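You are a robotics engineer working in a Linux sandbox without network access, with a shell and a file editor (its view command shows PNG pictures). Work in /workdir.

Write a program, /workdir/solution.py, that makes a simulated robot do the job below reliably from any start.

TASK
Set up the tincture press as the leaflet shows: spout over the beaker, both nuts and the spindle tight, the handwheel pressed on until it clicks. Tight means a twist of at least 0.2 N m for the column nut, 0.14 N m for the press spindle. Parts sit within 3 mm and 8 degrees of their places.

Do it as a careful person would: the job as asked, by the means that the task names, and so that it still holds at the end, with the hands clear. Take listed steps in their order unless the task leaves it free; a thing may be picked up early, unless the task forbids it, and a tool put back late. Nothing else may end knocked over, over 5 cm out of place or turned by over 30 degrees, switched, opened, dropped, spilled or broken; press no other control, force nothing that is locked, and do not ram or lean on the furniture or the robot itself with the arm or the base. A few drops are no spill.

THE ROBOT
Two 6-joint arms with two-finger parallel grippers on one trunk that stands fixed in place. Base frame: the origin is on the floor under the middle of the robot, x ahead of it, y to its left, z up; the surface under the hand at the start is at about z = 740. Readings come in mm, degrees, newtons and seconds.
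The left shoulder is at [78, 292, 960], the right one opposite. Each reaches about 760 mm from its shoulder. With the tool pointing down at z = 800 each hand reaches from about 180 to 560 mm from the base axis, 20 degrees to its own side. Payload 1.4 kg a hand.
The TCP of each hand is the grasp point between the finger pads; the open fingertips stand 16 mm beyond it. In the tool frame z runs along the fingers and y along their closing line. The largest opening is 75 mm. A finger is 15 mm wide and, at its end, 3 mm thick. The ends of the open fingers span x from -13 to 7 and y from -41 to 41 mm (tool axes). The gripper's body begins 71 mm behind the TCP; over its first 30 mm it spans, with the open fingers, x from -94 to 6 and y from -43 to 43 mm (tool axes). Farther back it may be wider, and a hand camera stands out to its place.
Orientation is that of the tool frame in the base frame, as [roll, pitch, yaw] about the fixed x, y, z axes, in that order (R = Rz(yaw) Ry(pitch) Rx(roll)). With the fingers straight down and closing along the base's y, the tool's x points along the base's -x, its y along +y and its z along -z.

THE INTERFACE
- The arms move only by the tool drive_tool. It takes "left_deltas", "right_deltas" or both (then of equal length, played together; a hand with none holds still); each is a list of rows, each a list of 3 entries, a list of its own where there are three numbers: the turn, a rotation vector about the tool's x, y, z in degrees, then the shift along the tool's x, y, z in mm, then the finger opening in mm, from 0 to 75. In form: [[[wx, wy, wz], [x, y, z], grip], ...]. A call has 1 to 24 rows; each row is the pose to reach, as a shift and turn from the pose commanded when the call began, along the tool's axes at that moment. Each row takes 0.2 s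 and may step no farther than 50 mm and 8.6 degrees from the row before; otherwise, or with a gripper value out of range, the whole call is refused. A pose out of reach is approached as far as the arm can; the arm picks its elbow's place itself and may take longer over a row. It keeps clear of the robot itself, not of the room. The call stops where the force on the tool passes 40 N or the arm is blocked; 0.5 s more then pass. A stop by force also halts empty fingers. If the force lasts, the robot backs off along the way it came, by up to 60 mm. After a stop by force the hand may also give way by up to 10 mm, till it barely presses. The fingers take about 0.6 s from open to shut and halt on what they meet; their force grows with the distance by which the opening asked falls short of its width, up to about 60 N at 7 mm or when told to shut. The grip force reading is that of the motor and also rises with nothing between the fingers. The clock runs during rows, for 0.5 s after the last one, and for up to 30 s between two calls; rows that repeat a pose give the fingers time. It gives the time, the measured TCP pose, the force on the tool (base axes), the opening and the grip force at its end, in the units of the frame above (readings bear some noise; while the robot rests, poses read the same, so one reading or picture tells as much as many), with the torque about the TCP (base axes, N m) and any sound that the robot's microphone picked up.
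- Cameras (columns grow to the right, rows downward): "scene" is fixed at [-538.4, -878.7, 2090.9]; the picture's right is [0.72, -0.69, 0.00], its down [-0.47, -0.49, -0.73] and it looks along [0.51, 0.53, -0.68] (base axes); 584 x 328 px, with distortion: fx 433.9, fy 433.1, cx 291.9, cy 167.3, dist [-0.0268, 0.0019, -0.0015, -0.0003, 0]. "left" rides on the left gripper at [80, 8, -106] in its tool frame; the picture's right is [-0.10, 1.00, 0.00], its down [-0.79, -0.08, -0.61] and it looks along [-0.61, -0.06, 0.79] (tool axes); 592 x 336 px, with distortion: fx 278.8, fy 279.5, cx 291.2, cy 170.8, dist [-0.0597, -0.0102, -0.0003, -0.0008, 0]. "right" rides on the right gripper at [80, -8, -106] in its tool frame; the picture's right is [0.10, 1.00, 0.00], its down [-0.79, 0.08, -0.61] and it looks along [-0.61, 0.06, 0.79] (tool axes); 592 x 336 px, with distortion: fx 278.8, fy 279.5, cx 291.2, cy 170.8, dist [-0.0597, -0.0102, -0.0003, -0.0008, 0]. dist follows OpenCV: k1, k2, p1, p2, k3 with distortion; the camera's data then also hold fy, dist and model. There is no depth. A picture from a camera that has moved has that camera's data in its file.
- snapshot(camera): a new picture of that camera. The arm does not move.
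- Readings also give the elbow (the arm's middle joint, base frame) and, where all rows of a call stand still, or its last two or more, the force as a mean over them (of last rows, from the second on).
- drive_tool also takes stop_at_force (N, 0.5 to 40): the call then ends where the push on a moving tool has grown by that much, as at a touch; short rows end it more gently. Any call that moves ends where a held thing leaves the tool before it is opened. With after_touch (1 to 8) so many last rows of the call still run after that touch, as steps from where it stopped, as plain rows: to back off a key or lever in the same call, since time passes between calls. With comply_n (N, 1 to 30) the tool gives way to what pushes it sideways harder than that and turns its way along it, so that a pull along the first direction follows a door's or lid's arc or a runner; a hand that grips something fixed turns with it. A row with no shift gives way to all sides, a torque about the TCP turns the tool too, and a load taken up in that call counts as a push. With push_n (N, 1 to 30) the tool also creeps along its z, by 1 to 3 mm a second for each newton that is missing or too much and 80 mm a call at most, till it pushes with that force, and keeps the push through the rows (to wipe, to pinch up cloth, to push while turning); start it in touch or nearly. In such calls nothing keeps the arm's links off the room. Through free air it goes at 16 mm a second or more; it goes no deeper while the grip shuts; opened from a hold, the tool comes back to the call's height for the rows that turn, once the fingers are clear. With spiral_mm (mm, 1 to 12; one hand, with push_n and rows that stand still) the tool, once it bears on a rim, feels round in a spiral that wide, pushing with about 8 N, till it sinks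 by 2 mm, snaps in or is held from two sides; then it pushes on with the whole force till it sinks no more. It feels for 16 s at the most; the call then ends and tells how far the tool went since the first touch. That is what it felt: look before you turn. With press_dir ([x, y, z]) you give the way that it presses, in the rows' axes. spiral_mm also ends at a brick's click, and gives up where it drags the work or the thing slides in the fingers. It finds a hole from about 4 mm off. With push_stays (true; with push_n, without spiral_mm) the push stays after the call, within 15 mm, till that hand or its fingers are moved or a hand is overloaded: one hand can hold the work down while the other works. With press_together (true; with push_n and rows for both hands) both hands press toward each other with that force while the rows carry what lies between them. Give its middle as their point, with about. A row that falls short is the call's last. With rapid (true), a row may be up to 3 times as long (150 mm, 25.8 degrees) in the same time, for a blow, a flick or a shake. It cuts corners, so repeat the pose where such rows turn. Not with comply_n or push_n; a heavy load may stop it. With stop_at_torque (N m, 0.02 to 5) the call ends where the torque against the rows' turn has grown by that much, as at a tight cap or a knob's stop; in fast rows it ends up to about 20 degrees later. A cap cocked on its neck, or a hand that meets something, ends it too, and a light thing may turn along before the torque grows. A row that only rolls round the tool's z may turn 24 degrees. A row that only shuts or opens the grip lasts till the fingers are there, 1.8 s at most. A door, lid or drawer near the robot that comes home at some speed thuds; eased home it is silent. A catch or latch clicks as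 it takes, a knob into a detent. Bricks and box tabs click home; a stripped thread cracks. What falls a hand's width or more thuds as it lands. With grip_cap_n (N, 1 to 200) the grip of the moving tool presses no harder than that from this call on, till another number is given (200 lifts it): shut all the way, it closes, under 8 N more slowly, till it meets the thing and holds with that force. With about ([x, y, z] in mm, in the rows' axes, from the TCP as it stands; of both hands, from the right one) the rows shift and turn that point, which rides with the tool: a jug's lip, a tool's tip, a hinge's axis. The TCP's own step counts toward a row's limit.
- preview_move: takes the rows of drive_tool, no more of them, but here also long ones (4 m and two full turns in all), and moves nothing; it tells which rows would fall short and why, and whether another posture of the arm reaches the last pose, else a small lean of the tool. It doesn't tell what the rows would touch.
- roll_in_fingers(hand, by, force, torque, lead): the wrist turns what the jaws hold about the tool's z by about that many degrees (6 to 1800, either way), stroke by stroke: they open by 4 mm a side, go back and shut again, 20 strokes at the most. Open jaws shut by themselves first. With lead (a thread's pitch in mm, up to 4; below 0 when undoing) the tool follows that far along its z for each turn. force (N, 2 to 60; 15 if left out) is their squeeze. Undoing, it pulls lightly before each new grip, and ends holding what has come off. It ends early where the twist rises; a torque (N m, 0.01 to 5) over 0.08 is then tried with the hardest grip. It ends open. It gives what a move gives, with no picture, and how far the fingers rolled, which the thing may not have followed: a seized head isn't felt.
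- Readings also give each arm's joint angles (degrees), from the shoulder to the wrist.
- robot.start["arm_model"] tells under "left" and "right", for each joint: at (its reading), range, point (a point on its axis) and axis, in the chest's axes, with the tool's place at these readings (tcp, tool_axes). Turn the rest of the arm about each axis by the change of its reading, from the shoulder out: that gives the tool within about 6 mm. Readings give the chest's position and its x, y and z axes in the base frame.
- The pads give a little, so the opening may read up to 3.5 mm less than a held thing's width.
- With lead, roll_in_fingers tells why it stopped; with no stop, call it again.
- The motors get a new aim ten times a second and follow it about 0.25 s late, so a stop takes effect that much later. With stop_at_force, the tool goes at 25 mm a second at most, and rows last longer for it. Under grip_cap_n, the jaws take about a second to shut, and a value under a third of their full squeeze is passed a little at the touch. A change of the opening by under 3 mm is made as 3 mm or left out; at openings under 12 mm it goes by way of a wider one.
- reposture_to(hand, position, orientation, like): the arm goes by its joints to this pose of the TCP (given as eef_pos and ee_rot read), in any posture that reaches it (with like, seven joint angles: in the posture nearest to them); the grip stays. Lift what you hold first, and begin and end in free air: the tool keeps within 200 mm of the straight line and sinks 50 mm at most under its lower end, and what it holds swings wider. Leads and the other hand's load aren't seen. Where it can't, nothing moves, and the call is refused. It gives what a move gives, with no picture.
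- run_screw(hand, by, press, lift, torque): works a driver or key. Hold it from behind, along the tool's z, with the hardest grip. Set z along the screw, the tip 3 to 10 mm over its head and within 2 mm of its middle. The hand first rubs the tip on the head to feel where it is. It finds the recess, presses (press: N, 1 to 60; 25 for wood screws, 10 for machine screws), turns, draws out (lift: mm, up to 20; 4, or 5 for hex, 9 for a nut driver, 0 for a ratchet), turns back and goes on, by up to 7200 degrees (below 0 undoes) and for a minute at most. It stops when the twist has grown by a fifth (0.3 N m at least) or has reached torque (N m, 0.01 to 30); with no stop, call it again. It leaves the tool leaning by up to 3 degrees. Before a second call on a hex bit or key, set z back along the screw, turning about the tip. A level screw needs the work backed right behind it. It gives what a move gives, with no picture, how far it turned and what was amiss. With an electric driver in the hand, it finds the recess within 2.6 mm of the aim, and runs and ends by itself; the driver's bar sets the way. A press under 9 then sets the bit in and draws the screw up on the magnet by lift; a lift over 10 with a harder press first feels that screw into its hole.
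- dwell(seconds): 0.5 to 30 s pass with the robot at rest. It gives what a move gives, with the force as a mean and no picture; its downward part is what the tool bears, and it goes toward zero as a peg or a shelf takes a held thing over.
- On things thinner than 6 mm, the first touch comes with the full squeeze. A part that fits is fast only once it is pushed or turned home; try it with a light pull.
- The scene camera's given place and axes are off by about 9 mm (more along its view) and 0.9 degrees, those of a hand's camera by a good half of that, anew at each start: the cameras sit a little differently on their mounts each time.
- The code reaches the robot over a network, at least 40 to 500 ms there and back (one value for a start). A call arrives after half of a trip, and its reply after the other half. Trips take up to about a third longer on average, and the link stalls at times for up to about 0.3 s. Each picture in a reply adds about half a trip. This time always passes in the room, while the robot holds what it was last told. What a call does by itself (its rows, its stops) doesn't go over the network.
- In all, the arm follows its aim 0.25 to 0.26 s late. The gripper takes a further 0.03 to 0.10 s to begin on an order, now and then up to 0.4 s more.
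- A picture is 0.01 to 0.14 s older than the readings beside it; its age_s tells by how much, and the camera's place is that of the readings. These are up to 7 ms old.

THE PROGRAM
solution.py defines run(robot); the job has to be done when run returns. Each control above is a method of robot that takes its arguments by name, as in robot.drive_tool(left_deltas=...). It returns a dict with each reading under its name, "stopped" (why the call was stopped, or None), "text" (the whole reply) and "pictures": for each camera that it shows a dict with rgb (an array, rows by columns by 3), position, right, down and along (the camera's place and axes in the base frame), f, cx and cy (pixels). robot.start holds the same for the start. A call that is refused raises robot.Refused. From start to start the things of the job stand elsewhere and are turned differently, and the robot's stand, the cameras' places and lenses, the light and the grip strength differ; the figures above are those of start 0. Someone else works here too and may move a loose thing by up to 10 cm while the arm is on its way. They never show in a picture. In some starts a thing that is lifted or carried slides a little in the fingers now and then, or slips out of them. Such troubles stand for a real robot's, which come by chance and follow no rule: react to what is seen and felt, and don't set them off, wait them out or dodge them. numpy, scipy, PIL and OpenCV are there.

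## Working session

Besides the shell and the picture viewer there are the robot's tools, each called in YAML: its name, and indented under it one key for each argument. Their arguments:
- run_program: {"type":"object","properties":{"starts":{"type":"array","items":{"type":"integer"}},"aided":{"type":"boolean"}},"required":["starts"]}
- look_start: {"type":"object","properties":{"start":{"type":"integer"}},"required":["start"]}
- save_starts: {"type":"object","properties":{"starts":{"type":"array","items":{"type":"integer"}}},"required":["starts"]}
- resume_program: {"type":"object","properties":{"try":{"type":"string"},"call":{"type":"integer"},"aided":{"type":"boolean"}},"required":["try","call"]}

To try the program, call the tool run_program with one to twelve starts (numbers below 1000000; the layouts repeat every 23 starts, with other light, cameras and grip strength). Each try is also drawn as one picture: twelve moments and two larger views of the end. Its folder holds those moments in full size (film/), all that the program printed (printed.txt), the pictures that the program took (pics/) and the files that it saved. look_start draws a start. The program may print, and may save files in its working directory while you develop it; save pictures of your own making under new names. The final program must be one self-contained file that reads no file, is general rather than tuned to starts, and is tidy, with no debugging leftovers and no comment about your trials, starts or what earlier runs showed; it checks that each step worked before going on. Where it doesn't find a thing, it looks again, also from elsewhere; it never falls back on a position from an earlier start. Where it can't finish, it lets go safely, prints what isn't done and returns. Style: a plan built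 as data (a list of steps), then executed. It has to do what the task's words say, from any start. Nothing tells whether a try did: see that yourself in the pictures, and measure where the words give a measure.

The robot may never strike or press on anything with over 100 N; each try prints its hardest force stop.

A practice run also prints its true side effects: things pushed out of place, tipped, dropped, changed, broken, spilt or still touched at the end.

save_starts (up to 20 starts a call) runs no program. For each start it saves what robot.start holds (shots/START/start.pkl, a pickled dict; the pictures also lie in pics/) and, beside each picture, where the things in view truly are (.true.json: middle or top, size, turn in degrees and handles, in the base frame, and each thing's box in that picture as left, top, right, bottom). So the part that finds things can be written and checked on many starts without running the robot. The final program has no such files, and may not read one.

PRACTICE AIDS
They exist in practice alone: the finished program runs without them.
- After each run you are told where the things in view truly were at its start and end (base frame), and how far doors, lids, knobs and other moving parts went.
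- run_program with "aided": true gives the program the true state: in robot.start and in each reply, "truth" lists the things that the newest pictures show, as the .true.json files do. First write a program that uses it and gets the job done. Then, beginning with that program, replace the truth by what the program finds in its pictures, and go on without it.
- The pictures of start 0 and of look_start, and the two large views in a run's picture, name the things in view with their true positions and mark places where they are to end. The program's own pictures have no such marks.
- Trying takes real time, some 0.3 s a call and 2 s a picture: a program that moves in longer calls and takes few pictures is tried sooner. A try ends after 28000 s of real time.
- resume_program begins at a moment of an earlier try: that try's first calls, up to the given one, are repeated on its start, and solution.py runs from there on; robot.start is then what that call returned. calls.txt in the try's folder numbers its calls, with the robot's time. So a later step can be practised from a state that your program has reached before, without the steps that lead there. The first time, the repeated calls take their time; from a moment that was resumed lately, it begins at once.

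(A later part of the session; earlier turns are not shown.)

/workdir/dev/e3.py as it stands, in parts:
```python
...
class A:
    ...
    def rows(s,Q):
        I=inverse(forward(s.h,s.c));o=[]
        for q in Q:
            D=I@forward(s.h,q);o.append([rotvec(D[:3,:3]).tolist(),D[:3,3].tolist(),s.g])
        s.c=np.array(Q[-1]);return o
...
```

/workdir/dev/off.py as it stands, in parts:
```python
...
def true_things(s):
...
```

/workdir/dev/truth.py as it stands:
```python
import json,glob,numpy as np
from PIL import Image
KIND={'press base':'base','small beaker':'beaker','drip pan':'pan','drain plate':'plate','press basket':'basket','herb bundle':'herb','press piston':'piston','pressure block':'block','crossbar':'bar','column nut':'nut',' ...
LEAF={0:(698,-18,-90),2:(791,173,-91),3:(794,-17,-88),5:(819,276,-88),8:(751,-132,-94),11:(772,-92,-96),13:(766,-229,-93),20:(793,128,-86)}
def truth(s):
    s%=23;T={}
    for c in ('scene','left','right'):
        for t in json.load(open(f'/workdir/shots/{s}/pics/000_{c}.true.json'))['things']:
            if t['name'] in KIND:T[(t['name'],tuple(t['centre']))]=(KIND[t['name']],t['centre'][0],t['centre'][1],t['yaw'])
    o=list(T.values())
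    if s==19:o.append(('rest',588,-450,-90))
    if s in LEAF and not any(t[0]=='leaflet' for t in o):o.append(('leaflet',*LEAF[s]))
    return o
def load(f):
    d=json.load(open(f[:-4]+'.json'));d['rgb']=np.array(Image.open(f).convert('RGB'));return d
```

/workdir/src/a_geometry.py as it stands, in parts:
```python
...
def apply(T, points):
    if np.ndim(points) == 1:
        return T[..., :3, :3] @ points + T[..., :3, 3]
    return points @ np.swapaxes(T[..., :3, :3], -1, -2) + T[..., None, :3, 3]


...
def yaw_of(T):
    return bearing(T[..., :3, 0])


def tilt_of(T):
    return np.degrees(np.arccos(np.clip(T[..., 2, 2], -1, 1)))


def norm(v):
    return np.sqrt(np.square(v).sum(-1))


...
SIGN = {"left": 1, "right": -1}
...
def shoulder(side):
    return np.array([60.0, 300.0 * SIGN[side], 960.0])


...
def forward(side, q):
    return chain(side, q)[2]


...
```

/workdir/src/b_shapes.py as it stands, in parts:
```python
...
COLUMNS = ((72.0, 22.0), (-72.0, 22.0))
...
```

```bash
cd /workdir; cat dev/off.py dev/ld.py dev/sh.py dev/x3.py; cat mk.sh; ls runs; ls runs/013_start21 | head -80 | tr '\n' ' '; cat tmp/tab.py; ls shots | tr '\n' ' '
```

```text
import sys,glob,pickle,time;sys.path.insert(0,'/workdir/dev')
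for f in sorted(glob.glob('/workdir/src/[a-y]_*.py')): exec(compile(open(f).read(),f,'exec'))
from truth import truth,load
from PIL import Image
import vis0
np.set_printoptions(precision=2,suppress=True,linewidth=220)
def true_things(s):
    o=[]
    for k,x,y,yaw in truth(s):
        if k=='leaflet':continue
        T=on_table(x,y,yaw)
        if k=='pan':T=T@pose(p=[0,11.6,0])
        if k=='spindle':T=pose(rot_z(yaw)@rot_y(-83),[x,y,751])@pose(rot_z(180),[0,0,-42.5])
        o.append(Thing(k,T))
    return o
def overlay(v,things,S=2,others=None,gam=.7,cov=False):
    im=cv2.resize((255*(v.rgb/255.)**gam).astype(np.uint8),None,fx=S,fy=S,interpolation=cv2.INTER_CUBIC)
    if cov:
        for c in cv2.findContours(v.covered,cv2.RETR_LIST,cv2.CHAIN_APPROX_SIMPLE)[0]:cv2.polylines(im,[c*S],True,(255,255,0))
    for t in things:
        P,D,w=v.outline(t,things if others is None else others)
        if not len(P):continue
        T=t.pose;uv,n,m=v.linearise(inverse(v.camera()),apply(T,P),D@T[:3,:3].T);d,c=v.find_edges(uv,n,w,2)
        for p,ok in zip(uv,(c>.2)&(np.abs(d)<1.2)):cv2.circle(im,tuple(((p+.5)*S-.5).round().astype(int).tolist()),1,(0,255,0) if ok else (255,0,0),-1)
    return im[::-1,::-1]
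def tile(ims,cols,out='tmp/a.png'):
    ims=list(ims)+[0*ims[0]]*(-len(ims)%cols);Image.fromarray(np.vstack([np.hstack(ims[i:i+cols]) for i in range(0,len(ims),cols)])).save(out)
from off import *
def picfile(run,n):
    snaps=[int(l.split()[0]) for l in open(f'/workdir/runs/{run}/calls.txt') if 'snapshot' in l]
    pics=sorted([f for f in glob.glob(f'/workdir/runs/{run}/pics/*.png') if 'scene' not in f and not f.split('/')[-1].startswith('000')],key=lambda f:int(f.split('/')[-1].split('_')[0]))
    return pics[snaps.index(n)-len(snaps)]
def state(run,n):
    d=pickle.load(open(f'/workdir/runs/{run}/s{n:03d}.pkl','rb'));arms={}
    for h in SIGN:
        a=Arm.__new__(Arm);a.side=h;a.offset,m,a.nominal,j,play,op,a.aim,a.grip,a.sag,held=d['arms'][h];a.mount=Mount(m);a.stance=Stance(a,j,op,play);arms[h]=a
    things=[Thing(k,l) for k,l,o,_ in d['things']];K={None:None,**{('t',i):t for i,t in enumerate(things)}}
    for h,a in arms.items():K['a',h]=a;K['s',h]=a.stance;K['m',h]=a.mount;a.held=K[d['arms'][h][-1]];a.other=arms['left' if h=='right' else 'right']
    for t,x in zip(things,d['things']):t.parent=K[x[2]]
    B=Belief();B.things+=things;B.keys=[K[k] for k in d['keys']];B.P=d['P'];V=[]
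    for i,(h,_,_) in enumerate(d['cams']):
        v=View(load(picfile(run,n-len(d["cams"])+1+i)),arms[h].stance);v.cover_robot(arms[h].other.stance);V.append(v)
    B.truth=d['truth'];B.arms=arms;B.get=lambda k,i=0:[t for t in things if t.kind==k][i]
    return B,V
import sys,glob,cv2,numpy as np
# usage: sh.py run cols scale crop(w,h) n1 n2 ... ; prefix p for raw picture
run=sys.argv[1];cols=int(sys.argv[2]);S=float(sys.argv[3]);w,h=map(int,sys.argv[4].split(','));ims=[]
for a in sys.argv[5:]:
    r=run
    if '/' in a:r,a=a.split('/')
    off=(0,0)
    if '@' in a:a,o=a.split('@');off=tuple(map(int,o.split(',')))
    if a[0]=='p':
        from ld import picfile;f=picfile(r,int(a[1:]));im=cv2.imread(f);im=cv2.resize((255*(im/255.)**.7).astype(np.uint8),None,fx=2,fy=2,interpolation=cv2.INTER_CUBIC)[::-1,::-1]
    else:
        side=a[-1] if a[-1] in 'lr' else '';f=sorted(glob.glob(f'/workdir/runs/{r}/o{int(a.rstrip("lr")):03d}_*{side}.jpg'))[0];im=cv2.imread(f)
    H,W=im.shape[:2];x=int(np.clip(W//2-w+off[0],0,W-2*w));y=int(np.clip(H//2-h+off[1],0,H-2*h));im=cv2.resize(im[y:y+2*h,x:x+2*w],None,fx=S/2,fy=S/2,interpolation=cv2.INTER_AREA if S<2 else cv2.INTER_CUBIC)
    cv2.putText(im,a,(3,14),0,.5,(0,255,255),1);ims.append(im)
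ims+=[0*ims[0]]*(-len(ims)%cols);cv2.imwrite('/workdir/tmp/a.png',np.vstack([np.hstack(ims[i:i+cols]) for i in range(0,len(ims),cols)]))
@guard
def run(robot):
    w=setup(robot);L,R=w.arms;a=L;w.park(R)
    P=np.array([560.,330,0]);w.travel(a,hand_pose(P+[0,0,860],0,55),0)
    for pit in (55,70,85):
        h=87*math.sin(math.radians(pit))-115*math.cos(math.radians(pit));T=lambda z:hand_pose(P+[0,0,740+z],0,pit)
        a.glide(T(h+70));w.see([a],get('base'))
        for r in (40,32,26,20,14,8,2):
            if h+r<14:break
            a.settle(T(h+r),size=1.2);st(a,f'p{pit} r{r}',T(h+r))
        a.glide(T(h+70))
    w.park(a)
cat src/[a-y]_*.py dev/exp.py dev/$1.py > solution.py; python -m py_compile solution.py
003_start1
004_start1
005_start11
006_start1
007_start1
008_start1
009_start1
009_start2
010_start0
010_start11
010_start13
010_start15
010_start18
010_start19
010_start2
010_start20
010_start3
010_start5
010_start7
010_start8
011_start17
011_start6
012_start1
012_start14
012_start20
012_start6
013_start1
013_start13
013_start21
013_start7
calls.txt drives.pkl film film.png notes.txt o014_survey_l.jpg o014_survey_r.jpg o017_bar_r.jpg o019_bar_r.jpg o022_bar_r.jpg o025_bar_r.jpg o027_bar_r.jpg o029_bar_r.jpg o031_bar_r.jpg o033_bar_r.jpg o035_bar_r.jpg o037_bar_r.jpg o039_bar_r.jpg o042_bar_r.jpg o045_bar_r.jpg pics printed.txt s014.pkl s017.pkl s019.pkl s022.pkl s025.pkl s027.pkl s029.pkl s031.pkl s033.pkl s035.pkl s037.pkl s039.pkl s042.pkl s045.pkl solution.py import json,pickle,glob,numpy as np
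for s in list(range(25))+[46]:
    T={}
    for c in ('scene','left','right'):
        for t in json.load(open(f'shots/{s}/pics/000_{c}.true.json'))['things']:
            T[(t['name'],tuple(t['centre']))]=t
    d=pickle.load(open(f'shots/{s}/start.pkl','rb'))
    print(s,'L',d['left_eef_pos'],'R',d['right_eef_pos'],'cam',d['pictures']['scene']['position'],d['pictures']['scene']['rgb'].shape,d['pictures']['left']['rgb'].shape,d['pictures']['left']['f'])
    o=[]
    for k,t in sorted(T.items()):
        if 'yaw' in t: o.append(f"{t['name'].split()[-1]}({t['centre'][0]:.0f},{t['centre'][1]:.0f},{t['centre'][2]:.0f}|{t['yaw']:.0f})")
    print('   ',' '.join(o))
0 1 10 11 12 13 14 15 16 17 18 19 2 20 21 22 23 24 3 4 46 5 6 7 8 9 
```

```bash
cd /workdir; cut -c1-220 runs/013_start21/notes.txt | head -60
```

```text
offsets [-0.8 -1.6  1.5 -1.8 -0.8 -2. ] [ 0.8 -1.2  1.  -1.   2.  -0.3] base s0.83 err[0.1 0.3 0.5] t0.1/0 beaker s0.48 err[-1.8 -0.7 -0. ] t0.0/0 pan s0.69 err[-0.2  0.9  0. ] t0.0/0 plate s0.40 err[-2.5 -2.8 -0. ] t0.0
see # 17 bar r bar s0.86 err[-1.2 -1.8  0. ] t0.1/0
see # 19 bar r bar s0.79 err[-1.2 -2.1  0.1] t0.1/0
see # 22 bar r bar s0.80 err[-1.2 -2.1  0.1] t0.1/0
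see # 25 bar r bar s0.79 err[-0.6 -3.9  1.3] t3.5/3
  in hand [-20.1   0.5  44.1] pitch 42.15973176457422
see # 27 bar r base s0.80 err[0.1 0.3 0.5] t0.1/0 bar s0.43 err[-0.3 -0.3 -0.2] t2.8/2
  rel [-8.2  0.3 26.3] [-1.3  2.4  1.8]
see # 29 bar r base s0.75 err[0.1 0.3 0.6] t0.1/0 bar s0.46 err[-1.   0.2 -0. ] t0.7/2
  rel [-3.5  1.4 28.5] [-0.2  0.5  0.7]
see # 31 bar r base s0.75 err[0.1 0.2 0.6] t0.1/0 bar s0.43 err[-0.8 -0.5  0.2] t0.9/1
  rel [-3.4  0.8 27.7] [0.1 0.8 0.4]
see # 33 bar r base s0.85 err[0.  0.2 0.6] t0.1/0 bar s0.50 err[-0.2 -0.4  0.3] t0.8/1
  rel [-3.7  0.9 27.8] [-0.   0.8  0.6]
see # 35 bar r base s0.81 err[0.  0.2 0.6] t0.1/0 bar s0.46 err[ 0.6 -0.7 -0.1] t0.9/1
  rel [-2.8  0.8 27.4] [0.1 0.8 0.5]
  down # 36 t 54.4 r at [523.2  36.1 964.2]  defl [-0.1  0.6  0.8 -1.1  0.6 -0. ] W [-5.46, -6.34, -6.42, 1.25, -2.37, 0.99] open 29.7 60.1
see # 37 bar r base s0.79 err[0.  0.1 0.6] t0.1/0 bar s0.49 err[ 0.4 -0.6 -0.1] t0.4/2
  rel [-2.9  0.9 28.4] [0.5 0.1 0.5] [([568.0, 34.0, 958.0], -4.0, 2)]
  press3 # 38 t 58.0 r at [522.8  36.1 962.8]  defl [-0.1  2.1  1.4  1.2 -0.7  0.2] W [-1.48, -2.09, -7.29, 0.46, -1.0, 0.35] open 29.5 60.2
see # 39 bar r base s0.87 err[0.  0.1 0.6] t0.1/0 bar s0.62 err[ 0.8 -0.5  0.4] t0.4/1
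  rel [-2.5  1.1  9.9] [ 0.5 -0.1  0.6] [([568.0, 34.0, 957.0], -4.0, 1)]
  press4 # 41 t 64.7 r at [525.4  36.1 953.7]  defl [-0.4  3.   2.1  2.3 -2.8  0.4] W [-2.25, -4.37, -10.53, 1.02, -1.29, 0.79] open 29.5 60.0
see # 42 bar r base s0.80 err[-0.   0.1  0.6] t0.1/0 bar s0.39 err[ 1.7 -0.9 -2. ] t1.8/4
  rel [ 1.8  1.1 19.5] [ 0.4 -1.8  0.1] [([571.0, 34.0, 951.0], -4.0, 4)]
see # 45 bar r base s0.79 err[-0.   0.1  0.6] t0.1/0 bar s0.53 err[ 2.2 -6.7  3.4] t1.5/8
  placed [ 1.7 -4.  21.9] [-0.5 -1.4 -1. ] [([570.0, 35.0, 948.0], -4.0, 8)]
Traceback (most recent call last):
  File "solution.py", line 1316, in run
    try:f(robot)
        ~^^^^^^^
  File "solution.py", line 1366, in run
    W.tag=t.kind;seat=pose(p=p);arm=w.fetch(t,base.pose@seat@turns_of(t),entry+10);note('  in hand',t.local[:3,3],tilt_of(inverse(t.local)))
                                    ~~~~~~~^^^^^^^^^^^^^^^^^^^^^^^^^^^^^^^^^^^^^^^
  File "solution.py", line 1210, in fetch
    raise Setback(f"no way to take the {thing.kind}")
<run_path>.Setback: no way to take the nut
```

```bash
cd /workdir; cat > tmp/t1.py <<'E'
import sys;sys.path.insert(0,'dev')
from off import *
for s in range(23):
    T=true_things(s);b=[t for t in T if t.kind=='base'][0]
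    def rr(p):
        d=[norm(p[:2]-shoulder(h)[:2]) for h in SIGN];return f"{'LR'[int(np.argmin(d))]}{min(d):.0f}"
    ped=apply(b.pose,np.array([0,22,0.]))
    print(s,f'ped({ped[0]:.0f},{ped[1]:.0f}|{yaw_of(b.pose):.0f})',[int(norm(ped[:2]-shoulder(h)[:2])) for h in SIGN],'cols',[rr(apply(b.pose,np.r_[c,0])) for c in COLUMNS],' '.join(f"{t.kind[:3]}:{rr(t.middle)}" for t in T if t.kind not in('base',)))
E
python tmp/t1.py; ls start0/pics; ls tmp | head -80 | tr '\n' ' '
```

```text
0 ped(436,252|73) [378, 668] cols ['L398', 'L374'] bea:R366 pan:L329 pla:L298 bas:L205 her:L154 pis:L237 blo:L406 bar:R402 nut:R430 nut:R486 spi:R439 whe:R501 res:R328
1 ped(536,44|-100) [540, 587] cols ['R538', 'L522'] bea:R299 pan:L321 pla:L268 bas:L391 her:L366 pis:L438 blo:R342 bar:R556 nut:R421 nut:L638 spi:R373 whe:R254 res:R431
2 ped(520,113|-28) [496, 618] cols ['L568', 'L425'] bea:R285 pan:L436 pla:L403 bas:L284 her:L245 pis:L586 blo:L360 bar:R446 nut:R574 nut:R440 spi:R359 whe:R694 res:R428
3 ped(539,39|20) [546, 587] cols ['L596', 'L501'] bea:R608 pan:L288 pla:R343 bas:L474 her:L558 pis:L290 blo:L458 bar:R630 nut:R477 nut:R391 spi:R370 whe:R253 res:R431
4 ped(525,-59|-73) [587, 523] cols ['R516', 'L530'] bea:R287 pan:L549 pla:R654 bas:L562 her:L531 pis:L406 blo:L412 bar:R673 nut:R463 nut:R359 spi:R334 whe:R368 res:R488
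5 ped(555,185|93) [508, 692] cols ['L493', 'L533'] bea:L298 pan:L498 pla:L299 bas:L625 her:L411 pis:L479 blo:L382 bar:R662 nut:R380 nut:R590 spi:L494 whe:R435 res:R501
6 ped(478,-225|-92) [670, 424] cols ['R415', 'R446'] bea:R260 pan:R363 pla:R430 bas:R306 her:L371 pis:L471 blo:R207 bar:R632 nut:R538 nut:R521 spi:R235 whe:R316 res:R453
7 ped(416,-441|43) [821, 382] cols ['R419', 'R358'] bea:R348 pan:R634 pla:R711 bas:R584 her:R474 pis:R442 blo:R505 bar:R484 nut:R515 nut:R319 spi:R493 whe:R208 res:R379
8 ped(487,-98|-169) [583, 472] cols ['R403', 'R543'] bea:R215 pan:L362 pla:L295 bas:L478 her:R291 pis:L499 blo:L317 bar:R566 nut:R382 nut:R540 spi:R269 whe:R468 res:R407
9 ped(533,-24|4) [573, 548] cols ['R613', 'R484'] bea:R353 pan:L496 pla:L275 bas:L482 her:L379 pis:L626 blo:L259 bar:R569 nut:R478 nut:R252 spi:R288 whe:R387 res:R431
10 ped(523,-100|-138) [611, 503] cols ['R436', 'R573'] bea:R437 pan:L479 pla:L302 bas:L508 her:L535 pis:L404 blo:L293 bar:R547 nut:R292 nut:R352 spi:R278 whe:R323 res:R440
11 ped(386,-182|89) [581, 346] cols ['R379', 'R328'] bea:R322 pan:L581 pla:L391 bas:L354 her:L470 pis:L645 blo:R519 bar:R482 nut:R524 nut:R271 spi:R659 whe:R494 res:R472
12 ped(551,-31|88) [592, 559] cols ['L557', 'R527'] bea:R313 pan:R439 pla:L383 bas:L321 her:L455 pis:L623 blo:L437 bar:R547 nut:R408 nut:R482 spi:R365 whe:R357 res:R440
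13 ped(406,-212|167) [618, 356] cols ['R295', 'R422'] bea:R227 pan:L348 pla:L314 bas:L442 her:L535 pis:L610 blo:R559 bar:R415 nut:R529 nut:R218 spi:R255 whe:R369 res:R453
14 ped(545,27|-124) [556, 584] cols ['R519', 'L567'] bea:R354 pan:L357 pla:R389 bas:L613 her:L301 pis:L520 blo:L462 bar:R422 nut:R304 nut:R545 spi:R370 whe:R265 res:R428
15 ped(578,-10|-90) [603, 593] cols ['R562', 'L570'] bea:R327 pan:L542 pla:L664 bas:L351 her:L310 pis:L511 blo:L450 bar:R692 nut:R399 nut:R378 spi:R489 whe:R357 res:R481
16 ped(562,76|-23) [549, 627] cols ['L621', 'L477'] bea:R576 pan:L664 pla:L339 bas:L517 her:L560 pis:L400 blo:L416 bar:R539 nut:R453 nut:R427 spi:R344 whe:R363 res:R478
17 ped(623,35|-84) [622, 655] cols ['R628', 'L588'] bea:R379 pan:L597 pla:R409 bas:L501 her:L364 pis:L324 blo:L422 bar:R528 nut:R613 nut:R285 spi:R401 whe:R323 res:R478
18 ped(492,-56|-90) [559, 496] cols ['R465', 'L517'] bea:R637 pan:L303 pla:L693 bas:L510 her:L512 pis:L285 blo:L409 bar:R503 nut:R665 nut:R381 spi:R654 whe:R425 res:R440
19 ped(612,-165|174) [721, 568] cols ['R501', 'R636'] bea:L477 pan:L603 pla:L370 bas:L678 her:L562 pis:L445 blo:L451 bar:R647 nut:R369 nut:R421 spi:R392 whe:R441 res:R549
20 ped(528,140|-90) [494, 642] cols ['L522', 'L476'] bea:L281 pan:L502 pla:L368 bas:L512 her:L555 pis:L313 blo:L348 bar:R684 nut:R635 nut:L422 spi:L599 whe:R340 res:R440
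21 ped(571,32|-5) [576, 609] cols ['L644', 'L511'] bea:R607 pan:L538 pla:L418 bas:L472 her:L608 pis:L418 blo:L424 bar:R434 nut:R377 nut:R569 spi:R555 whe:R412 res:R481
22 ped(575,-14|-178) [602, 588] cols ['R526', 'R654'] bea:R318 pan:L572 pla:L356 bas:L381 her:L383 pis:L517 blo:L325 bar:R645 nut:L415 nut:R380 spi:R450 whe:R362 res:R478
000_left.json
000_left.png
000_right.json
000_right.png
000_scene.json
000_scene.png
a.png all.py b.png ba.pkl cal.pkl t.py t1.py tab.py top.txt 
```

View /workdir/start0/pics/000_scene.png

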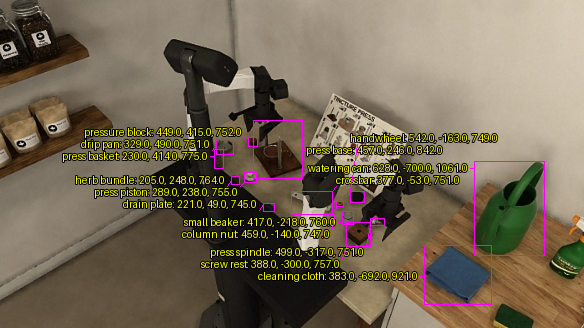

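```bash
cd /workdir; cat > tmp/t2.py <<'E'
import sys;sys.path.insert(0,'dev')
from off import *
D=[]
for f in sorted(glob.glob('runs/01[3]*/drives.pkl')):
    h=open(f,'rb')
    while 1:
        try:d=pickle.load(h);d['run']=f[5:-11];D.append(d)
        except EOFError:break
print(len(D))
for d in D:
    if d['by'] in('settle','glide','travel'):
        q=d['after'];T=forward(d['side'],q);r=norm(T[:2,3]-shoulder(d['side'])[:2]);rows=d['rows']
        dirn=rows[-1]-d['before'][0]
        if d['by']=='settle' : print(d['run'][4:],d['n'],d['side'][0],d['by'],d['held'],f'r{r:.0f} p{180-tilt_of(T):.0f}','lag',(rows[-1]-q).round(2))
print()
for d in D:
    if d['by'] in('glide','travel') and d['run'][-2:] in('t7','13'):
        q=d['after'];T=forward(d['side'],q);r=norm(T[:2,3]-shoulder(d['side'])[:2]);rows=d['rows']
        print(d['run'][4:],d['n'],d['side'][0],d['by'],d['held'],f'r{r:.0f} p{180-tilt_of(T):.0f}','lag',(rows[-1]-q).round(2),'last',(rows[-1]-rows[max(0,len(rows)-4)]).round(1))
E
python tmp/t2.py | cut -c1-170
```

```text
435
start13 21 r settle None r414 p20 lag [-0.   -0.14 -0.13 -0.07  0.09 -0.02]
start13 28 r settle bar r356 p20 lag [-0.   -0.37 -0.44 -0.27  0.2   0.05]
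start13 30 r settle bar r356 p20 lag [-0.01 -0.45 -0.29 -0.41  0.08  0.08]
start13 32 r settle bar r356 p20 lag [-0.01 -0.48 -0.32 -0.36 -0.09 -0.02]
start13 34 r settle bar r357 p20 lag [ 0.04 -0.38 -0.42 -0.24 -0.08 -0.05]
start13 36 r settle bar r356 p21 lag [ 0.11  0.5   0.51 -1.27 -0.    0.  ]
start13 57 r settle nut r290 p18 lag [ 0.17  1.44  0.97 -2.5  -0.53  0.62]
start13 59 r settle nut r291 p18 lag [-0.03  1.19  1.31 -2.69 -0.62  0.5 ]
start13 61 r settle nut r291 p18 lag [ 0.12  1.38  1.07 -2.3  -0.53  0.48]
start13 63 r settle nut r292 p18 lag [ 0.02  1.32  1.13 -2.23 -0.58  0.34]
start13 65 r settle nut r292 p19 lag [-0.    2.23  1.67 -2.77 -0.57  0.58]
start13 74 r settle None r296 p18 lag [ 0.1  -0.2  -0.07  0.02  0.11  0.05]
start13 81 r settle None r297 p18 lag [-0.03 -0.15 -0.15  0.13 -0.08 -0.04]
start13 88 r settle None r295 p18 lag [-0.08 -0.23 -0.13 -0.17 -0.08 -0.12]
start13 95 r settle None r295 p18 lag [-0.04 -0.08 -0.26 -0.01 -0.11  0.01]
start13 102 r settle None r296 p18 lag [ 0.01 -0.2  -0.13 -0.09 -0.05 -0.07]
start13 109 r settle None r296 p17 lag [-0.03 -0.09 -0.13 -0.03  0.05 -0.01]
start21 21 r settle None r401 p46 lag [-0.06 -0.24 -0.25  0.19 -0.06 -0.01]
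start21 28 r settle bar r572 p43 lag [-0.15 -0.1  -0.06 -0.64  0.46  0.09]
start21 30 r settle bar r571 p42 lag [-0.1   0.04 -0.13 -0.79  0.76 -0.09]
start21 32 r settle bar r571 p42 lag [-0.11 -0.11  0.   -0.78  0.82 -0.04]
start21 34 r settle bar r571 p42 lag [-0.1  -0.22  0.28 -0.95  0.75  0.02]
start21 36 r settle bar r571 p43 lag [-0.08  0.49  0.61 -1.14  0.64 -0.  ]
start7 22 r settle None r488 p21 lag [-0.09 -0.04  0.39 -0.27  0.06 -0.1 ]
start7 30 r settle bar r378 p19 lag [ 0.01 -0.42 -0.32 -0.08  0.01 -0.05]
start7 32 r settle bar r377 p19 lag [-0.08 -0.49 -0.31 -0.29  0.03  0.04]
start7 34 r settle bar r377 p19 lag [ 0.05 -0.36 -0.07 -0.46  0.15  0.01]
start7 36 r settle bar r377 p19 lag [-0.08 -0.22 -0.4  -0.05  0.12 -0.2 ]
start7 38 r settle bar r377 p20 lag [ 0.05  0.73  0.29 -0.74  0.16 -0.18]
start7 53 r settle None r315 p30 lag [ 0.02 -0.18 -0.04  0.03  0.07  0.02]
start7 60 r settle nut r413 p30 lag [ 0.1  -0.05 -0.32 -0.24 -0.21  0.02]
start7 62 r settle nut r413 p30 lag [-0.07 -0.3  -0.06 -0.2  -0.32 -0.02]
start7 64 r settle nut r414 p30 lag [-0.04 -0.24 -0.13 -0.17 -0.33 -0.05]
start7 66 r settle nut r413 p31 lag [-0.04 -0.28 -0.04 -0.36 -0.16  0.04]
start7 68 r settle nut r414 p31 lag [ 0.02  0.46  0.34 -0.6  -0.01  0.08]
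start7 77 r settle None r414 p31 lag [-0.03 -0.02 -0.15  0.03 -0.02  0.05]
start7 84 r settle None r414 p31 lag [-0.   -0.15 -0.05 -0.17 -0.04  0.04]
start7 91 r settle None r414 p31 lag [-0.11 -0.15 -0.21  0.01 -0.08 -0.1 ]
start7 98 r settle None r415 p31 lag [ 0.   -0.2  -0.04  0.07 -0.11  0.04]
start7 105 r settle None r415 p31 lag [-0.01 -0.21 -0.07  0.11 -0.03  0.05]
start7 112 r settle None r415 p31 lag [ 0.06 -0.28 -0.2  -0.01  0.03 -0.01]
start7 119 r settle None r414 p31 lag [-0.19 -0.29 -0.13  0.01 -0.12 -0.15]
start7 126 r settle None r415 p31 lag [ 0.03 -0.26  0.05 -0.13 -0.02  0.04]
start7 133 r settle None r414 p31 lag [ 0.05 -0.32  0.03 -0.36 -0.05  0.05]
start7 140 r settle None r414 p31 lag [-0.01 -0.13 -0.2  -0.01 -0.04  0.09]
start7 147 r settle None r415 p31 lag [-0.01 -0.09 -0.17  0.08 -0.08  0.05]
start7 154 r settle None r414 p31 lag [ 0.04 -0.19  0.05 -0.45 -0.05  0.06]
start7 161 r settle None r416 p31 lag [ 0.03 -0.27 -0.01  0.    0.03  0.18]
start7 168 r settle None r415 p31 lag [ 0.07 -0.21 -0.17  0.03 -0.04 -0.04]
start7 177 r settle None r497 p1 lag [ 0.08  0.37 -0.33 -0.03 -0.03 -0.  ]
start7 184 r settle spindle r368 p85 lag [-0.07 -0.41 -0.55 -1.34 -0.1  -0.15]
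start7 186 r settle spindle r366 p85 lag [-0.11 -0.25 -0.39 -1.79 -0.07  0.02]
start7 188 r settle spindle r366 p85 lag [-0.1  -0.42 -0.44 -1.31 -0.26  0.03]
start7 190 r settle spindle r365 p85 lag [-0.01 -0.45 -0.52 -1.51 -0.02 -0.01]
start7 192 r settle spindle r365 p85 lag [-0.24 -0.15 -0.34 -1.55 -0.31 -0.07]
start7 202 r settle None r369 p87 lag [-0.37  0.31 -0.04  0.16 -0.48  0.03]
start7 209 r settle None r368 p87 lag [-0.19  0.3  -0.22 -0.31 -0.2   0.15]
start7 216 r settle None r368 p87 lag [-0.27 -0.23 -0.37 -0.11 -0.27 -0.02]
start7 223 r settle None r369 p87 lag [-0.24 -0.09 -0.19 -0.28 -0.36 -0.01]
start7 230 r settle None r368 p87 lag [-0.27  0.39 -0.18 -0.54 -0.34  0.07]
start7 237 r settle None r369 p87 lag [-0.24 -0.43  0.06 -0.03 -0.13 -0.04]
start7 244 r settle None r368 p87 lag [-0.57 -0.2  -0.32  0.32 -0.62 -0.18]
start7 251 r settle None r369 p87 lag [-0.24 -0.29 -0.11  0.16 -0.23 -0.07]
start7 258 r settle None r367 p87 lag [-0.29  0.02 -0.31  0.08 -0.29  0.04]
start7 265 r settle None r368 p87 lag [-0.22 -0.29 -0.26 -0.06 -0.12 -0.05]
start7 272 r settle None r368 p87 lag [-0.23 -0.27 -0.31  0.32 -0.28 -0.07]
start7 279 r settle None r369 p87 lag [-0.26 -0.46 -0.19  0.22 -0.29 -0.14]
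start7 286 r settle None r369 p87 lag [-0.46 -0.31 -0.15  0.13 -0.32 -0.05]
start7 293 r settle None r369 p87 lag [-0.43  0.03 -0.19  0.07 -0.37 -0.08]
start7 300 r settle None r366 p87 lag [-0.06 -0.21 -0.45 -0.11 -0.13 -0.12]
start7 307 r settle None r369 p87 lag [-0.32 -0.05 -0.21 -0.06 -0.32 -0.04]
start7 314 r settle None r368 p87 lag [-0.42 -0.01 -0.39  0.14 -0.32 -0.07]
start7 321 r settle None r368 p87 lag [-0.16 -0.22 -0.16  0.18 -0.14 -0.06]
start7 328 r settle None r368 p87 lag [-0.1  -0.   -0.21  0.06 -0.06 -0.01]
start7 335 r settle None r369 p87 lag [-0.31 -0.09 -0.32  0.15 -0.45 -0.01]
start7 342 r settle None r368 p87 lag [-0.29 -0.08 -0.24  0.07 -0.12 -0.05]
start7 349 r settle None r369 p87 lag [-0.33 -0.1  -0.15 -0.   -0.28  0.06]
start7 356 r settle None r369 p87 lag [-0.26 -0.14 -0.08 -0.02 -0.25 -0.03]
start7 363 r settle None r368 p87 lag [-0.23  0.05 -0.37  0.03 -0.1  -0.05]
start7 370 r settle None r368 p87 lag [-0.35 -0.   -0.29 -0.11 -0.27 -0.12]
start7 377 r settle None r369 p87 lag [-0.39  0.02 -0.29  0.02 -0.36 -0.05]
start7 384 r settle None r368 p87 lag [-0.38  0.05 -0.25 -0.16 -0.31  0.02]
start7 391 r settle None r369 p87 lag [-0.39 -0.24 -0.21 -0.12 -0.44 -0.01]
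start7 398 r settle None r368 p87 lag [-0.32 -0.18 -0.37  0.3  -0.39 -0.07]
start7 405 r settle None r369 p87 lag [-0.22 -0.28 -0.11  0.09 -0.17 -0.04]

start13 15 l travel None r205 p9 lag [-0.31 -0.6   0.6   0.23  0.4  -0.6 ] last [-11.9  -7.7   5.7   0.1   0.6 -13.6]
start13 16 r travel None r399 p20 lag [ 0.18  0.88  0.49 -0.75 -0.21  0.9 ] last [  4.3   3.1   6.5 -14.7  -0.   12.4]
start13 18 r glide None r409 p20 lag [ 0.13  0.86 -0.61 -1.1   0.48 -0.29] last [ 0.   3.9 -1.2 -3.4 -0.   0. ]
start13 20 r glide None r416 p20 lag [ 0.11  1.25 -0.71 -0.51  0.39 -0.31] last [ 0.   2.  -0.2 -1.8 -0.   0. ]
start13 24 r glide bar r397 p17 lag [-0.09 -2.17 -0.6  -0.06 -0.02 -0.22] last [-0.  -3.  -0.3  3.  -0.  -0. ]
start13 26 r travel bar r351 p19 lag [ 0.03  0.04 -1.76 -0.94  0.35  0.47] last [ 2.8  8.4 -5.1 -3.5  0.8  3.8]
start13 40 r glide bar r357 p22 lag [-0.05  2.89  2.96 -4.15 -0.3  -0.21] last [-0.  -0.1  0.6 -0.8  0.   0. ]
start13 44 r glide None r345 p18 lag [ 0.15 -1.56 -0.43  0.6   0.09  0.27] last [ 0.1 -0.7 -1.7  2.4 -0.  -0. ]
start13 46 r travel None r216 p17 lag [-0.11  0.18  0.75 -1.2   0.3   0.36] last [  0.1   0.6  14.2 -14.1  -0.5  -0.4]
start13 48 r glide None r211 p17 lag [-0.35  0.69  0.41 -0.85  0.45 -0.44] last [-1.1  5.5  2.7 -7.8  0.  -0.7]
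start13 50 r glide None r214 p17 lag [-0.22  0.83  0.43 -0.63  0.54 -0.34] last [-0.4  3.   0.6 -3.7 -0.  -0.4]
start13 53 r glide nut r210 p17 lag [ 0.17 -0.83 -0.83  0.48  0.26  0.56] last [ 0.7 -4.3 -1.5  6.   0.   0.7]
start13 55 r travel nut r289 p17 lag [ 0.36  1.39 -0.26 -1.79 -0.02 -0.1 ] last [ 2.5  9.  -6.1 -3.3  0.2 -0.9]
start13 72 r glide None r297 p18 lag [ 0.27 -0.99  0.68 -0.68 -0.64 -0.82] last [0. 0. 0. 0. 0. 0.]
start13 79 r glide None r298 p18 lag [ 0.1  -1.2   0.86 -0.6  -0.43 -0.72] last [0. 0. 0. 0. 0. 0.]
start13 86 r glide None r296 p18 lag [-0.13 -1.05  0.88 -1.01 -0.58 -0.9 ] last [0. 0. 0. 0. 0. 0.]
start13 93 r glide None r297 p18 lag [-0.01 -0.94  0.73 -0.62 -0.63 -0.75] last [0. 0. 0. 0. 0. 0.]
start13 100 r glide None r296 p17 lag [-0.   -1.21  0.72 -0.84 -0.53 -0.78] last [-0.3 -0.3  1.4 -0.7 -1.  -4.2]
start13 107 r glide None r297 p18 lag [ 0.1  -0.8   0.81 -0.7  -0.48 -0.64] last [0. 0. 0. 0. 0. 0.]
start7 15 l travel None r206 p14 lag [-0.23 -0.62  0.87 -0.82  0.51 -0.67] last [-11.9  -9.    7.3  -2.    0.6 -12.1]
start7 17 r travel None r479 p21 lag [-0.17  1.3  -1.05 -0.09  0.69  0.52] last [-2.9  2.4  0.  -1.9  1.4  9.2]
start7 19 r glide None r486 p21 lag [-0.42  1.08  0.73 -0.85  0.27 -0.83] last [-0.3  2.3  1.  -3.6 -0.  -0.6]
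start7 21 r glide None r493 p22 lag [-0.36  1.4   0.57 -0.57  0.23 -0.61] last [-0.2  1.3 -0.2 -1.  -0.  -0.2]
start7 25 r glide bar r477 p21 lag [ 0.34 -2.46 -1.34  0.55  0.12  0.35] last [ 0.5 -1.7 -1.2  3.1  0.   0.5]
start7 28 r travel bar r377 p19 lag [ 0.15  0.82 -0.63 -0.48 -0.57 -0.49] last [ 0.   5.8  6.7 -6.6  0.   0. ]
start7 42 r glide bar r376 p20 lag [-0.1   2.96  2.7  -3.37  0.2  -0.15] last [-0.  -0.1  0.6 -0.7 -0.   0. ]
start7 46 r glide None r362 p18 lag [-0.37 -0.82 -1.17  0.69 -0.01 -0.3 ] last [-0.5  0.2 -3.1  3.4  0.  -0.5]
start7 48 r travel None r293 p29 lag [ 0.12  1.29  0.82 -2.14 -0.47  0.62] last [  0.2   7.8   9.1 -16.9   0.4  -0.5]
start7 50 r glide None r309 p30 lag [ 0.47  0.84  0.28 -1.01  0.02  0.64] last [ 1.1  5.8  0.1 -6.8 -0.   1.5]
start7 52 r glide None r316 p31 lag [ 0.32  0.89 -0.61 -0.33  0.28  0.29] last [ 0.7  2.8 -0.3 -2.6 -0.   0.6]
start7 56 r glide nut r304 p30 lag [-0.42 -1.13 -1.25  0.91 -0.72 -0.46] last [-1.  -4.  -0.5  4.9 -0.2 -1. ]
start7 58 r travel nut r410 p29 lag [ 0.29  0.99 -1.68 -0.88 -0.36 -0.06] last [ 2.5 10.2 -6.7 -4.6  0.2 -0.4]
start7 75 r glide None r414 p31 lag [-0.08 -0.02 -0.21  0.18 -0.37 -0.38] last [0. 0. 0. 0. 0. 0.]
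start7 82 r glide None r414 p31 lag [ 0.06 -0.52  0.22 -0.57 -0.07 -0.17] last [0. 0. 0. 0. 0. 0.]
start7 89 r glide None r414 p31 lag [-0.1  -0.81  0.2  -0.81  0.03 -0.34] last [0. 0. 0. 0. 0. 0.]
start7 96 r glide None r414 p31 lag [ 0.06 -0.99 -0.34 -0.22 -0.   -0.19] last [0. 0. 0. 0. 0. 0.]
start7 103 r glide None r415 p31 lag [ 0.22 -1.09  0.27 -0.7   0.61 -0.11] last [0. 0. 0. 0. 0. 0.]
start7 110 r glide None r414 p31 lag [-0.01 -1.12 -0.09 -0.36  0.55 -0.43] last [0. 0. 0. 0. 0. 0.]
start7 117 r glide None r414 p31 lag [-0.04 -1.   -0.95  0.65 -0.03 -0.37] last [0. 0. 0. 0. 0. 0.]
start7 124 r glide None r415 p31 lag [-0.13 -1.09  0.14  0.45 -0.19 -0.35] last [0. 0. 0. 0. 0. 0.]
start7 131 r glide None r415 p31 lag [-0.08 -0.85  0.14 -0.79  0.2  -0.27] last [0. 0. 0. 0. 0. 0.]
start7 138 r glide None r415 p31 lag [ 0.01 -1.03 -0.07 -0.43 -0.48  0.01] last [0. 0. 0. 0. 0. 0.]
start7 145 r glide None r414 p31 lag [-0.15 -0.48 -0.63  0.23 -0.22  0.07] last [0. 0. 0. 0. 0. 0.]
start7 152 r glide None r415 p31 lag [-0.06 -0.4  -0.09 -0.13 -0.05 -0.36] last [0. 0. 0. 0. 0. 0.]
start7 159 r glide None r415 p31 lag [ 0.1  -0.99  0.56 -0.8  -0.37  0.02] last [0. 0. 0. 0. 0. 0.]
start7 166 r glide None r415 p31 lag [-0.06 -1.06  0.71 -0.77  0.49  0.37] last [0. 0. 0. 0. 0. 0.]
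start7 171 r glide None r409 p30 lag [-0.38 -1.19 -1.35  1.06 -0.55 -0.31] last [-0.7  0.1 -2.9  3.5  0.  -0.8]
start7 172 r travel None r497 p2 lag [ 0.    1.1  -1.27 -0.43  0.91 -0.35] last [-3.   7.7 -3.4 -1.4  5.1 -3.9]
start7 174 r glide None r499 p2 lag [-0.01  1.73 -0.02 -0.31  0.67 -0.02] last [ 0.   2.3  2.3 -4.3 -0.   0. ]
start7 176 r glide None r495 p1 lag [ 0.26  1.11 -0.04 -1.01  0.58  0.43] last [ 0.1  1.1 -0.1 -1.  -0.  -0. ]
start7 180 r glide spindle r491 p1 lag [-0.08 -2.09 -1.5   1.01  0.04 -0.18] last [-0.  -1.2 -2.   3.2 -0.  -0. ]
start7 182 r travel spindle r368 p85 lag [-0.78 -0.85  0.71 -2.99 -1.05  0.58] last [ -0.8 -11.3  14.6 -15.8  -6.5  10.8]
start7 194 r glide spindle r366 p85 lag [-0.13  0.21  0.68 -2.34 -0.12  0.19] last [-0.   1.8  0.9 -3.7 -0.   0. ]
start7 200 r glide None r369 p87 lag [-0.49  0.87 -0.82  0.36 -0.95 -0.71] last [ -6.9   4.5  -4.7   1.3 -18.3  -1.7]
start7 207 r glide None r369 p87 lag [-0.54  0.96 -0.69  0.36 -1.18 -0.39] last [ -6.9   4.5  -4.7   1.3 -18.3  -1.7]
start7 214 r glide None r368 p87 lag [-0.78  0.84 -1.16  0.65 -1.5  -0.76] last [ -6.9   4.5  -4.7   1.3 -18.3  -1.7]
start7 221 r glide None r369 p87 lag [-0.73  0.42 -1.04  0.7  -1.45 -0.79] last [ -6.9   4.5  -4.7   1.3 -18.4  -1.7]
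start7 228 r glide None r369 p87 lag [-0.57  0.89 -0.88  0.48 -1.16 -0.59] last [ -6.9   4.5  -4.7   1.3 -18.3  -1.7]
start7 235 r glide None r370 p87 lag [-0.63  0.46 -0.56  0.76 -1.11 -0.69] last [ -6.9   4.5  -4.7   1.3 -18.3  -1.7]
start7 242 r glide None r369 p87 lag [-0.62  0.34 -0.97  0.89 -1.3  -0.97] last [ -6.9   4.5  -4.7   1.3 -18.2  -1.7]
start7 249 r glide None r368 p87 lag [-0.66  1.19 -1.1   0.47 -1.49 -0.55] last [ -6.9   4.5  -4.7   1.3 -18.3  -1.7]
start7 256 r glide None r367 p87 lag [-0.58  0.7  -1.29  0.97 -1.17 -0.87] last [ -6.9   4.5  -4.7   1.3 -18.3  -1.7]
start7 263 r glide None r368 p87 lag [-0.43  0.84 -1.06  0.62 -1.17 -0.56] last [ -6.9   4.5  -4.7   1.3 -18.3  -1.7]
start7 270 r glide None r368 p87 lag [-0.4   0.39 -1.07  0.77 -1.02 -0.67] last [ -6.8   4.4  -4.7   1.3 -18.2  -1.7]
start7 277 r glide None r369 p87 lag [-0.87  0.52 -1.03  0.96 -1.6  -0.48] last [ -6.9   4.5  -4.7   1.3 -18.3  -1.7]
start7 284 r glide None r369 p87 lag [-0.51  0.66 -0.74  0.78 -1.01 -0.62] last [ -6.9   4.5  -4.7   1.3 -18.3  -1.7]
start7 291 r glide None r369 p87 lag [-0.56  0.74 -0.98  0.99 -1.16 -0.56] last [ -6.9   4.5  -4.7   1.3 -18.3  -1.7]
start7 298 r glide None r368 p87 lag [-0.43  0.97 -0.96  0.73 -1.11 -0.57] last [ -6.8   4.4  -4.7   1.3 -18.2  -1.7]
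start7 305 r glide None r368 p87 lag [-0.41  0.67 -0.89  0.34 -1.04 -0.54] last [ -6.8   4.4  -4.7   1.3 -18.2  -1.7]
start7 312 r glide None r369 p87 lag [-0.74  1.1  -1.04  0.66 -1.55 -0.34] last [ -6.8   4.4  -4.7   1.3 -18.2  -1.7]
start7 319 r glide None r367 p87 lag [-0.61  0.58 -1.16  0.47 -1.4  -0.87] last [ -6.9   4.5  -4.7   1.3 -18.3  -1.7]
start7 326 r glide None r368 p87 lag [-0.69  0.94 -1.08  0.76 -1.41 -0.58] last [ -6.8   4.4  -4.7   1.3 -18.2  -1.7]
start7 333 r glide None r368 p87 lag [-0.82  0.72 -1.1   0.55 -1.53 -0.8 ] last [ -6.9   4.5  -4.7   1.3 -18.3  -1.7]
start7 340 r glide None r368 p87 lag [-0.43  0.75 -0.94  0.58 -0.73 -0.64] last [ -6.8   4.4  -4.7   1.3 -18.2  -1.7]
start7 347 r glide None r369 p87 lag [-0.7   0.85 -0.84  0.67 -1.39 -0.47] last [ -6.9   4.5  -4.7   1.3 -18.3  -1.7]
start7 354 r glide None r369 p87 lag [-0.64  0.73 -0.93  0.73 -1.34 -0.36] last [ -6.9   4.5  -4.7   1.3 -18.3  -1.7]
start7 361 r glide None r369 p87 lag [-0.74  0.66 -1.01  0.81 -1.32 -0.64] last [ -6.8   4.4  -4.7   1.3 -18.2  -1.7]
start7 368 r glide None r369 p87 lag [-0.64  0.63 -0.9   0.84 -1.11 -0.85] last [ -6.8   4.4  -4.7   1.3 -18.2  -1.7]
start7 375 r glide None r369 p87 lag [-0.73  0.84 -0.87  0.77 -1.21 -0.33] last [ -6.8   4.4  -4.7   1.3 -18.2  -1.7]
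start7 382 r glide None r368 p87 lag [-0.79  0.81 -1.16  0.86 -1.66 -0.59] last [ -6.8   4.4  -4.7   1.3 -18.2  -1.7]
start7 389 r glide None r369 p87 lag [-0.66  0.58 -0.87  0.8  -1.02 -0.38] last [ -6.9   4.5  -4.7   1.3 -18.3  -1.7]
start7 396 r glide None r368 p87 lag [-0.64  0.72 -1.11  0.92 -1.41 -0.42] last [ -6.8   4.4  -4.7   1.3 -18.2  -1.7]
start7 403 r glide None r369 p87 lag [-0.71  0.63 -0.89  0.76 -1.48 -0.6 ] last [ -6.8   4.4  -4.7   1.3 -18.2  -1.7]
start7 408 r glide None r348 p87 lag [-0.62 -0.86  0.89  0.59 -0.76 -0.38] last [-2.5 -4.4  0.9  3.7 -2.5 -0.3]
start7 409 r travel None r200 p10 lag [ 0.57  0.87 -1.44  1.03  0.79  0.55] last [ 3.3  0.8 -5.3 14.1  6.5  0.6]
```

```bash
cd /workdir; grep -n "see #" runs/013_start7/notes.txt | cut -c1-60 | sed -n '1,24p' | tr '\n' ';'; python dev/sh.py 013_start7 2 2 296,168 p20 p51 p61 p175
```

```text
2:see # 18 bar r bar s0.86 err[-1.9  0.6  0. ] t0.0/0;3:see # 20 bar r bar s0.77 err[-1.7  0.4  0.1] t0.0/0;4:see # 23 bar r bar s0.80 err[-1.6  0.2  0.1] t0.0/0;5:see # 26 bar r bar s0.67 err[ 0.4 -0.2  1.7] t1.7/2;7:see # 29 bar r base s1.00 err[-0.1 -0.8  0.6] t0.1/0 bar s;9:see # 31 bar r base s1.00 err[-0.1 -0.8  0.6] t0.1/0 bar s;11:see # 33 bar r base s1.00 err[-0.1 -0.8  0.6] t0.1/0 bar ;13:see # 35 bar r base s1.00 err[-0.1 -0.8  0.6] t0.1/0 bar ;15:see # 37 bar r base s0.98 err[-0.1 -0.8  0.6] t0.1/0 bar ;18:see # 39 bar r base s1.00 err[-0.1 -0.8  0.6] t0.1/0 bar ;21:see # 41 bar r base s1.00 err[-0.1 -0.8  0.6] t0.1/0 bar ;24:see # 44 bar r base s1.00 err[-0.1 -0.8  0.6] t0.1/0 bar ;27:see # 47 bar r base s0.91 err[-0.1 -0.8  0.6] t0.1/0 bar ;29:see # 49 nut r nut s0.92 err[-3.1 -2.3 -0. ] t0.0/0;30:see # 51 nut r nut s0.95 err[-3.1 -2.3 -0.1] t0.0/0;31:see # 54 nut r nut s0.90 err[-3.1 -2.3 -0.1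] t0.0/0;32:see # 57 nut r nut s0.96 err[-2.7 -2.4  0.7] t0.6/1;35:see # 59 nut r base s0.00 err[-0.2 -0.8  0.6] t0.1/0 bar ;37:see # 61 nut r base s0.75 err[-0.3 -0.7  0.6] t0.1/0 bar ;39:see # 63 nut r base s0.60 err[-0.3 -0.7  0.6] t0.1/0 bar ;41:see # 65 nut r base s0.60 err[-0.3 -0.7  0.6] t0.1/0 bar ;43:see # 67 nut r base s0.75 err[-0.3 -0.7  0.6] t0.1/0 bar ;46:see # 69 nut r base s0.45 err[-0.3 -0.7  0.6] t0.1/0 bar ;49:see # 71 nut r base s0.45 err[-0.3 -0.7  0.6] t0.1/0 bar ;
```

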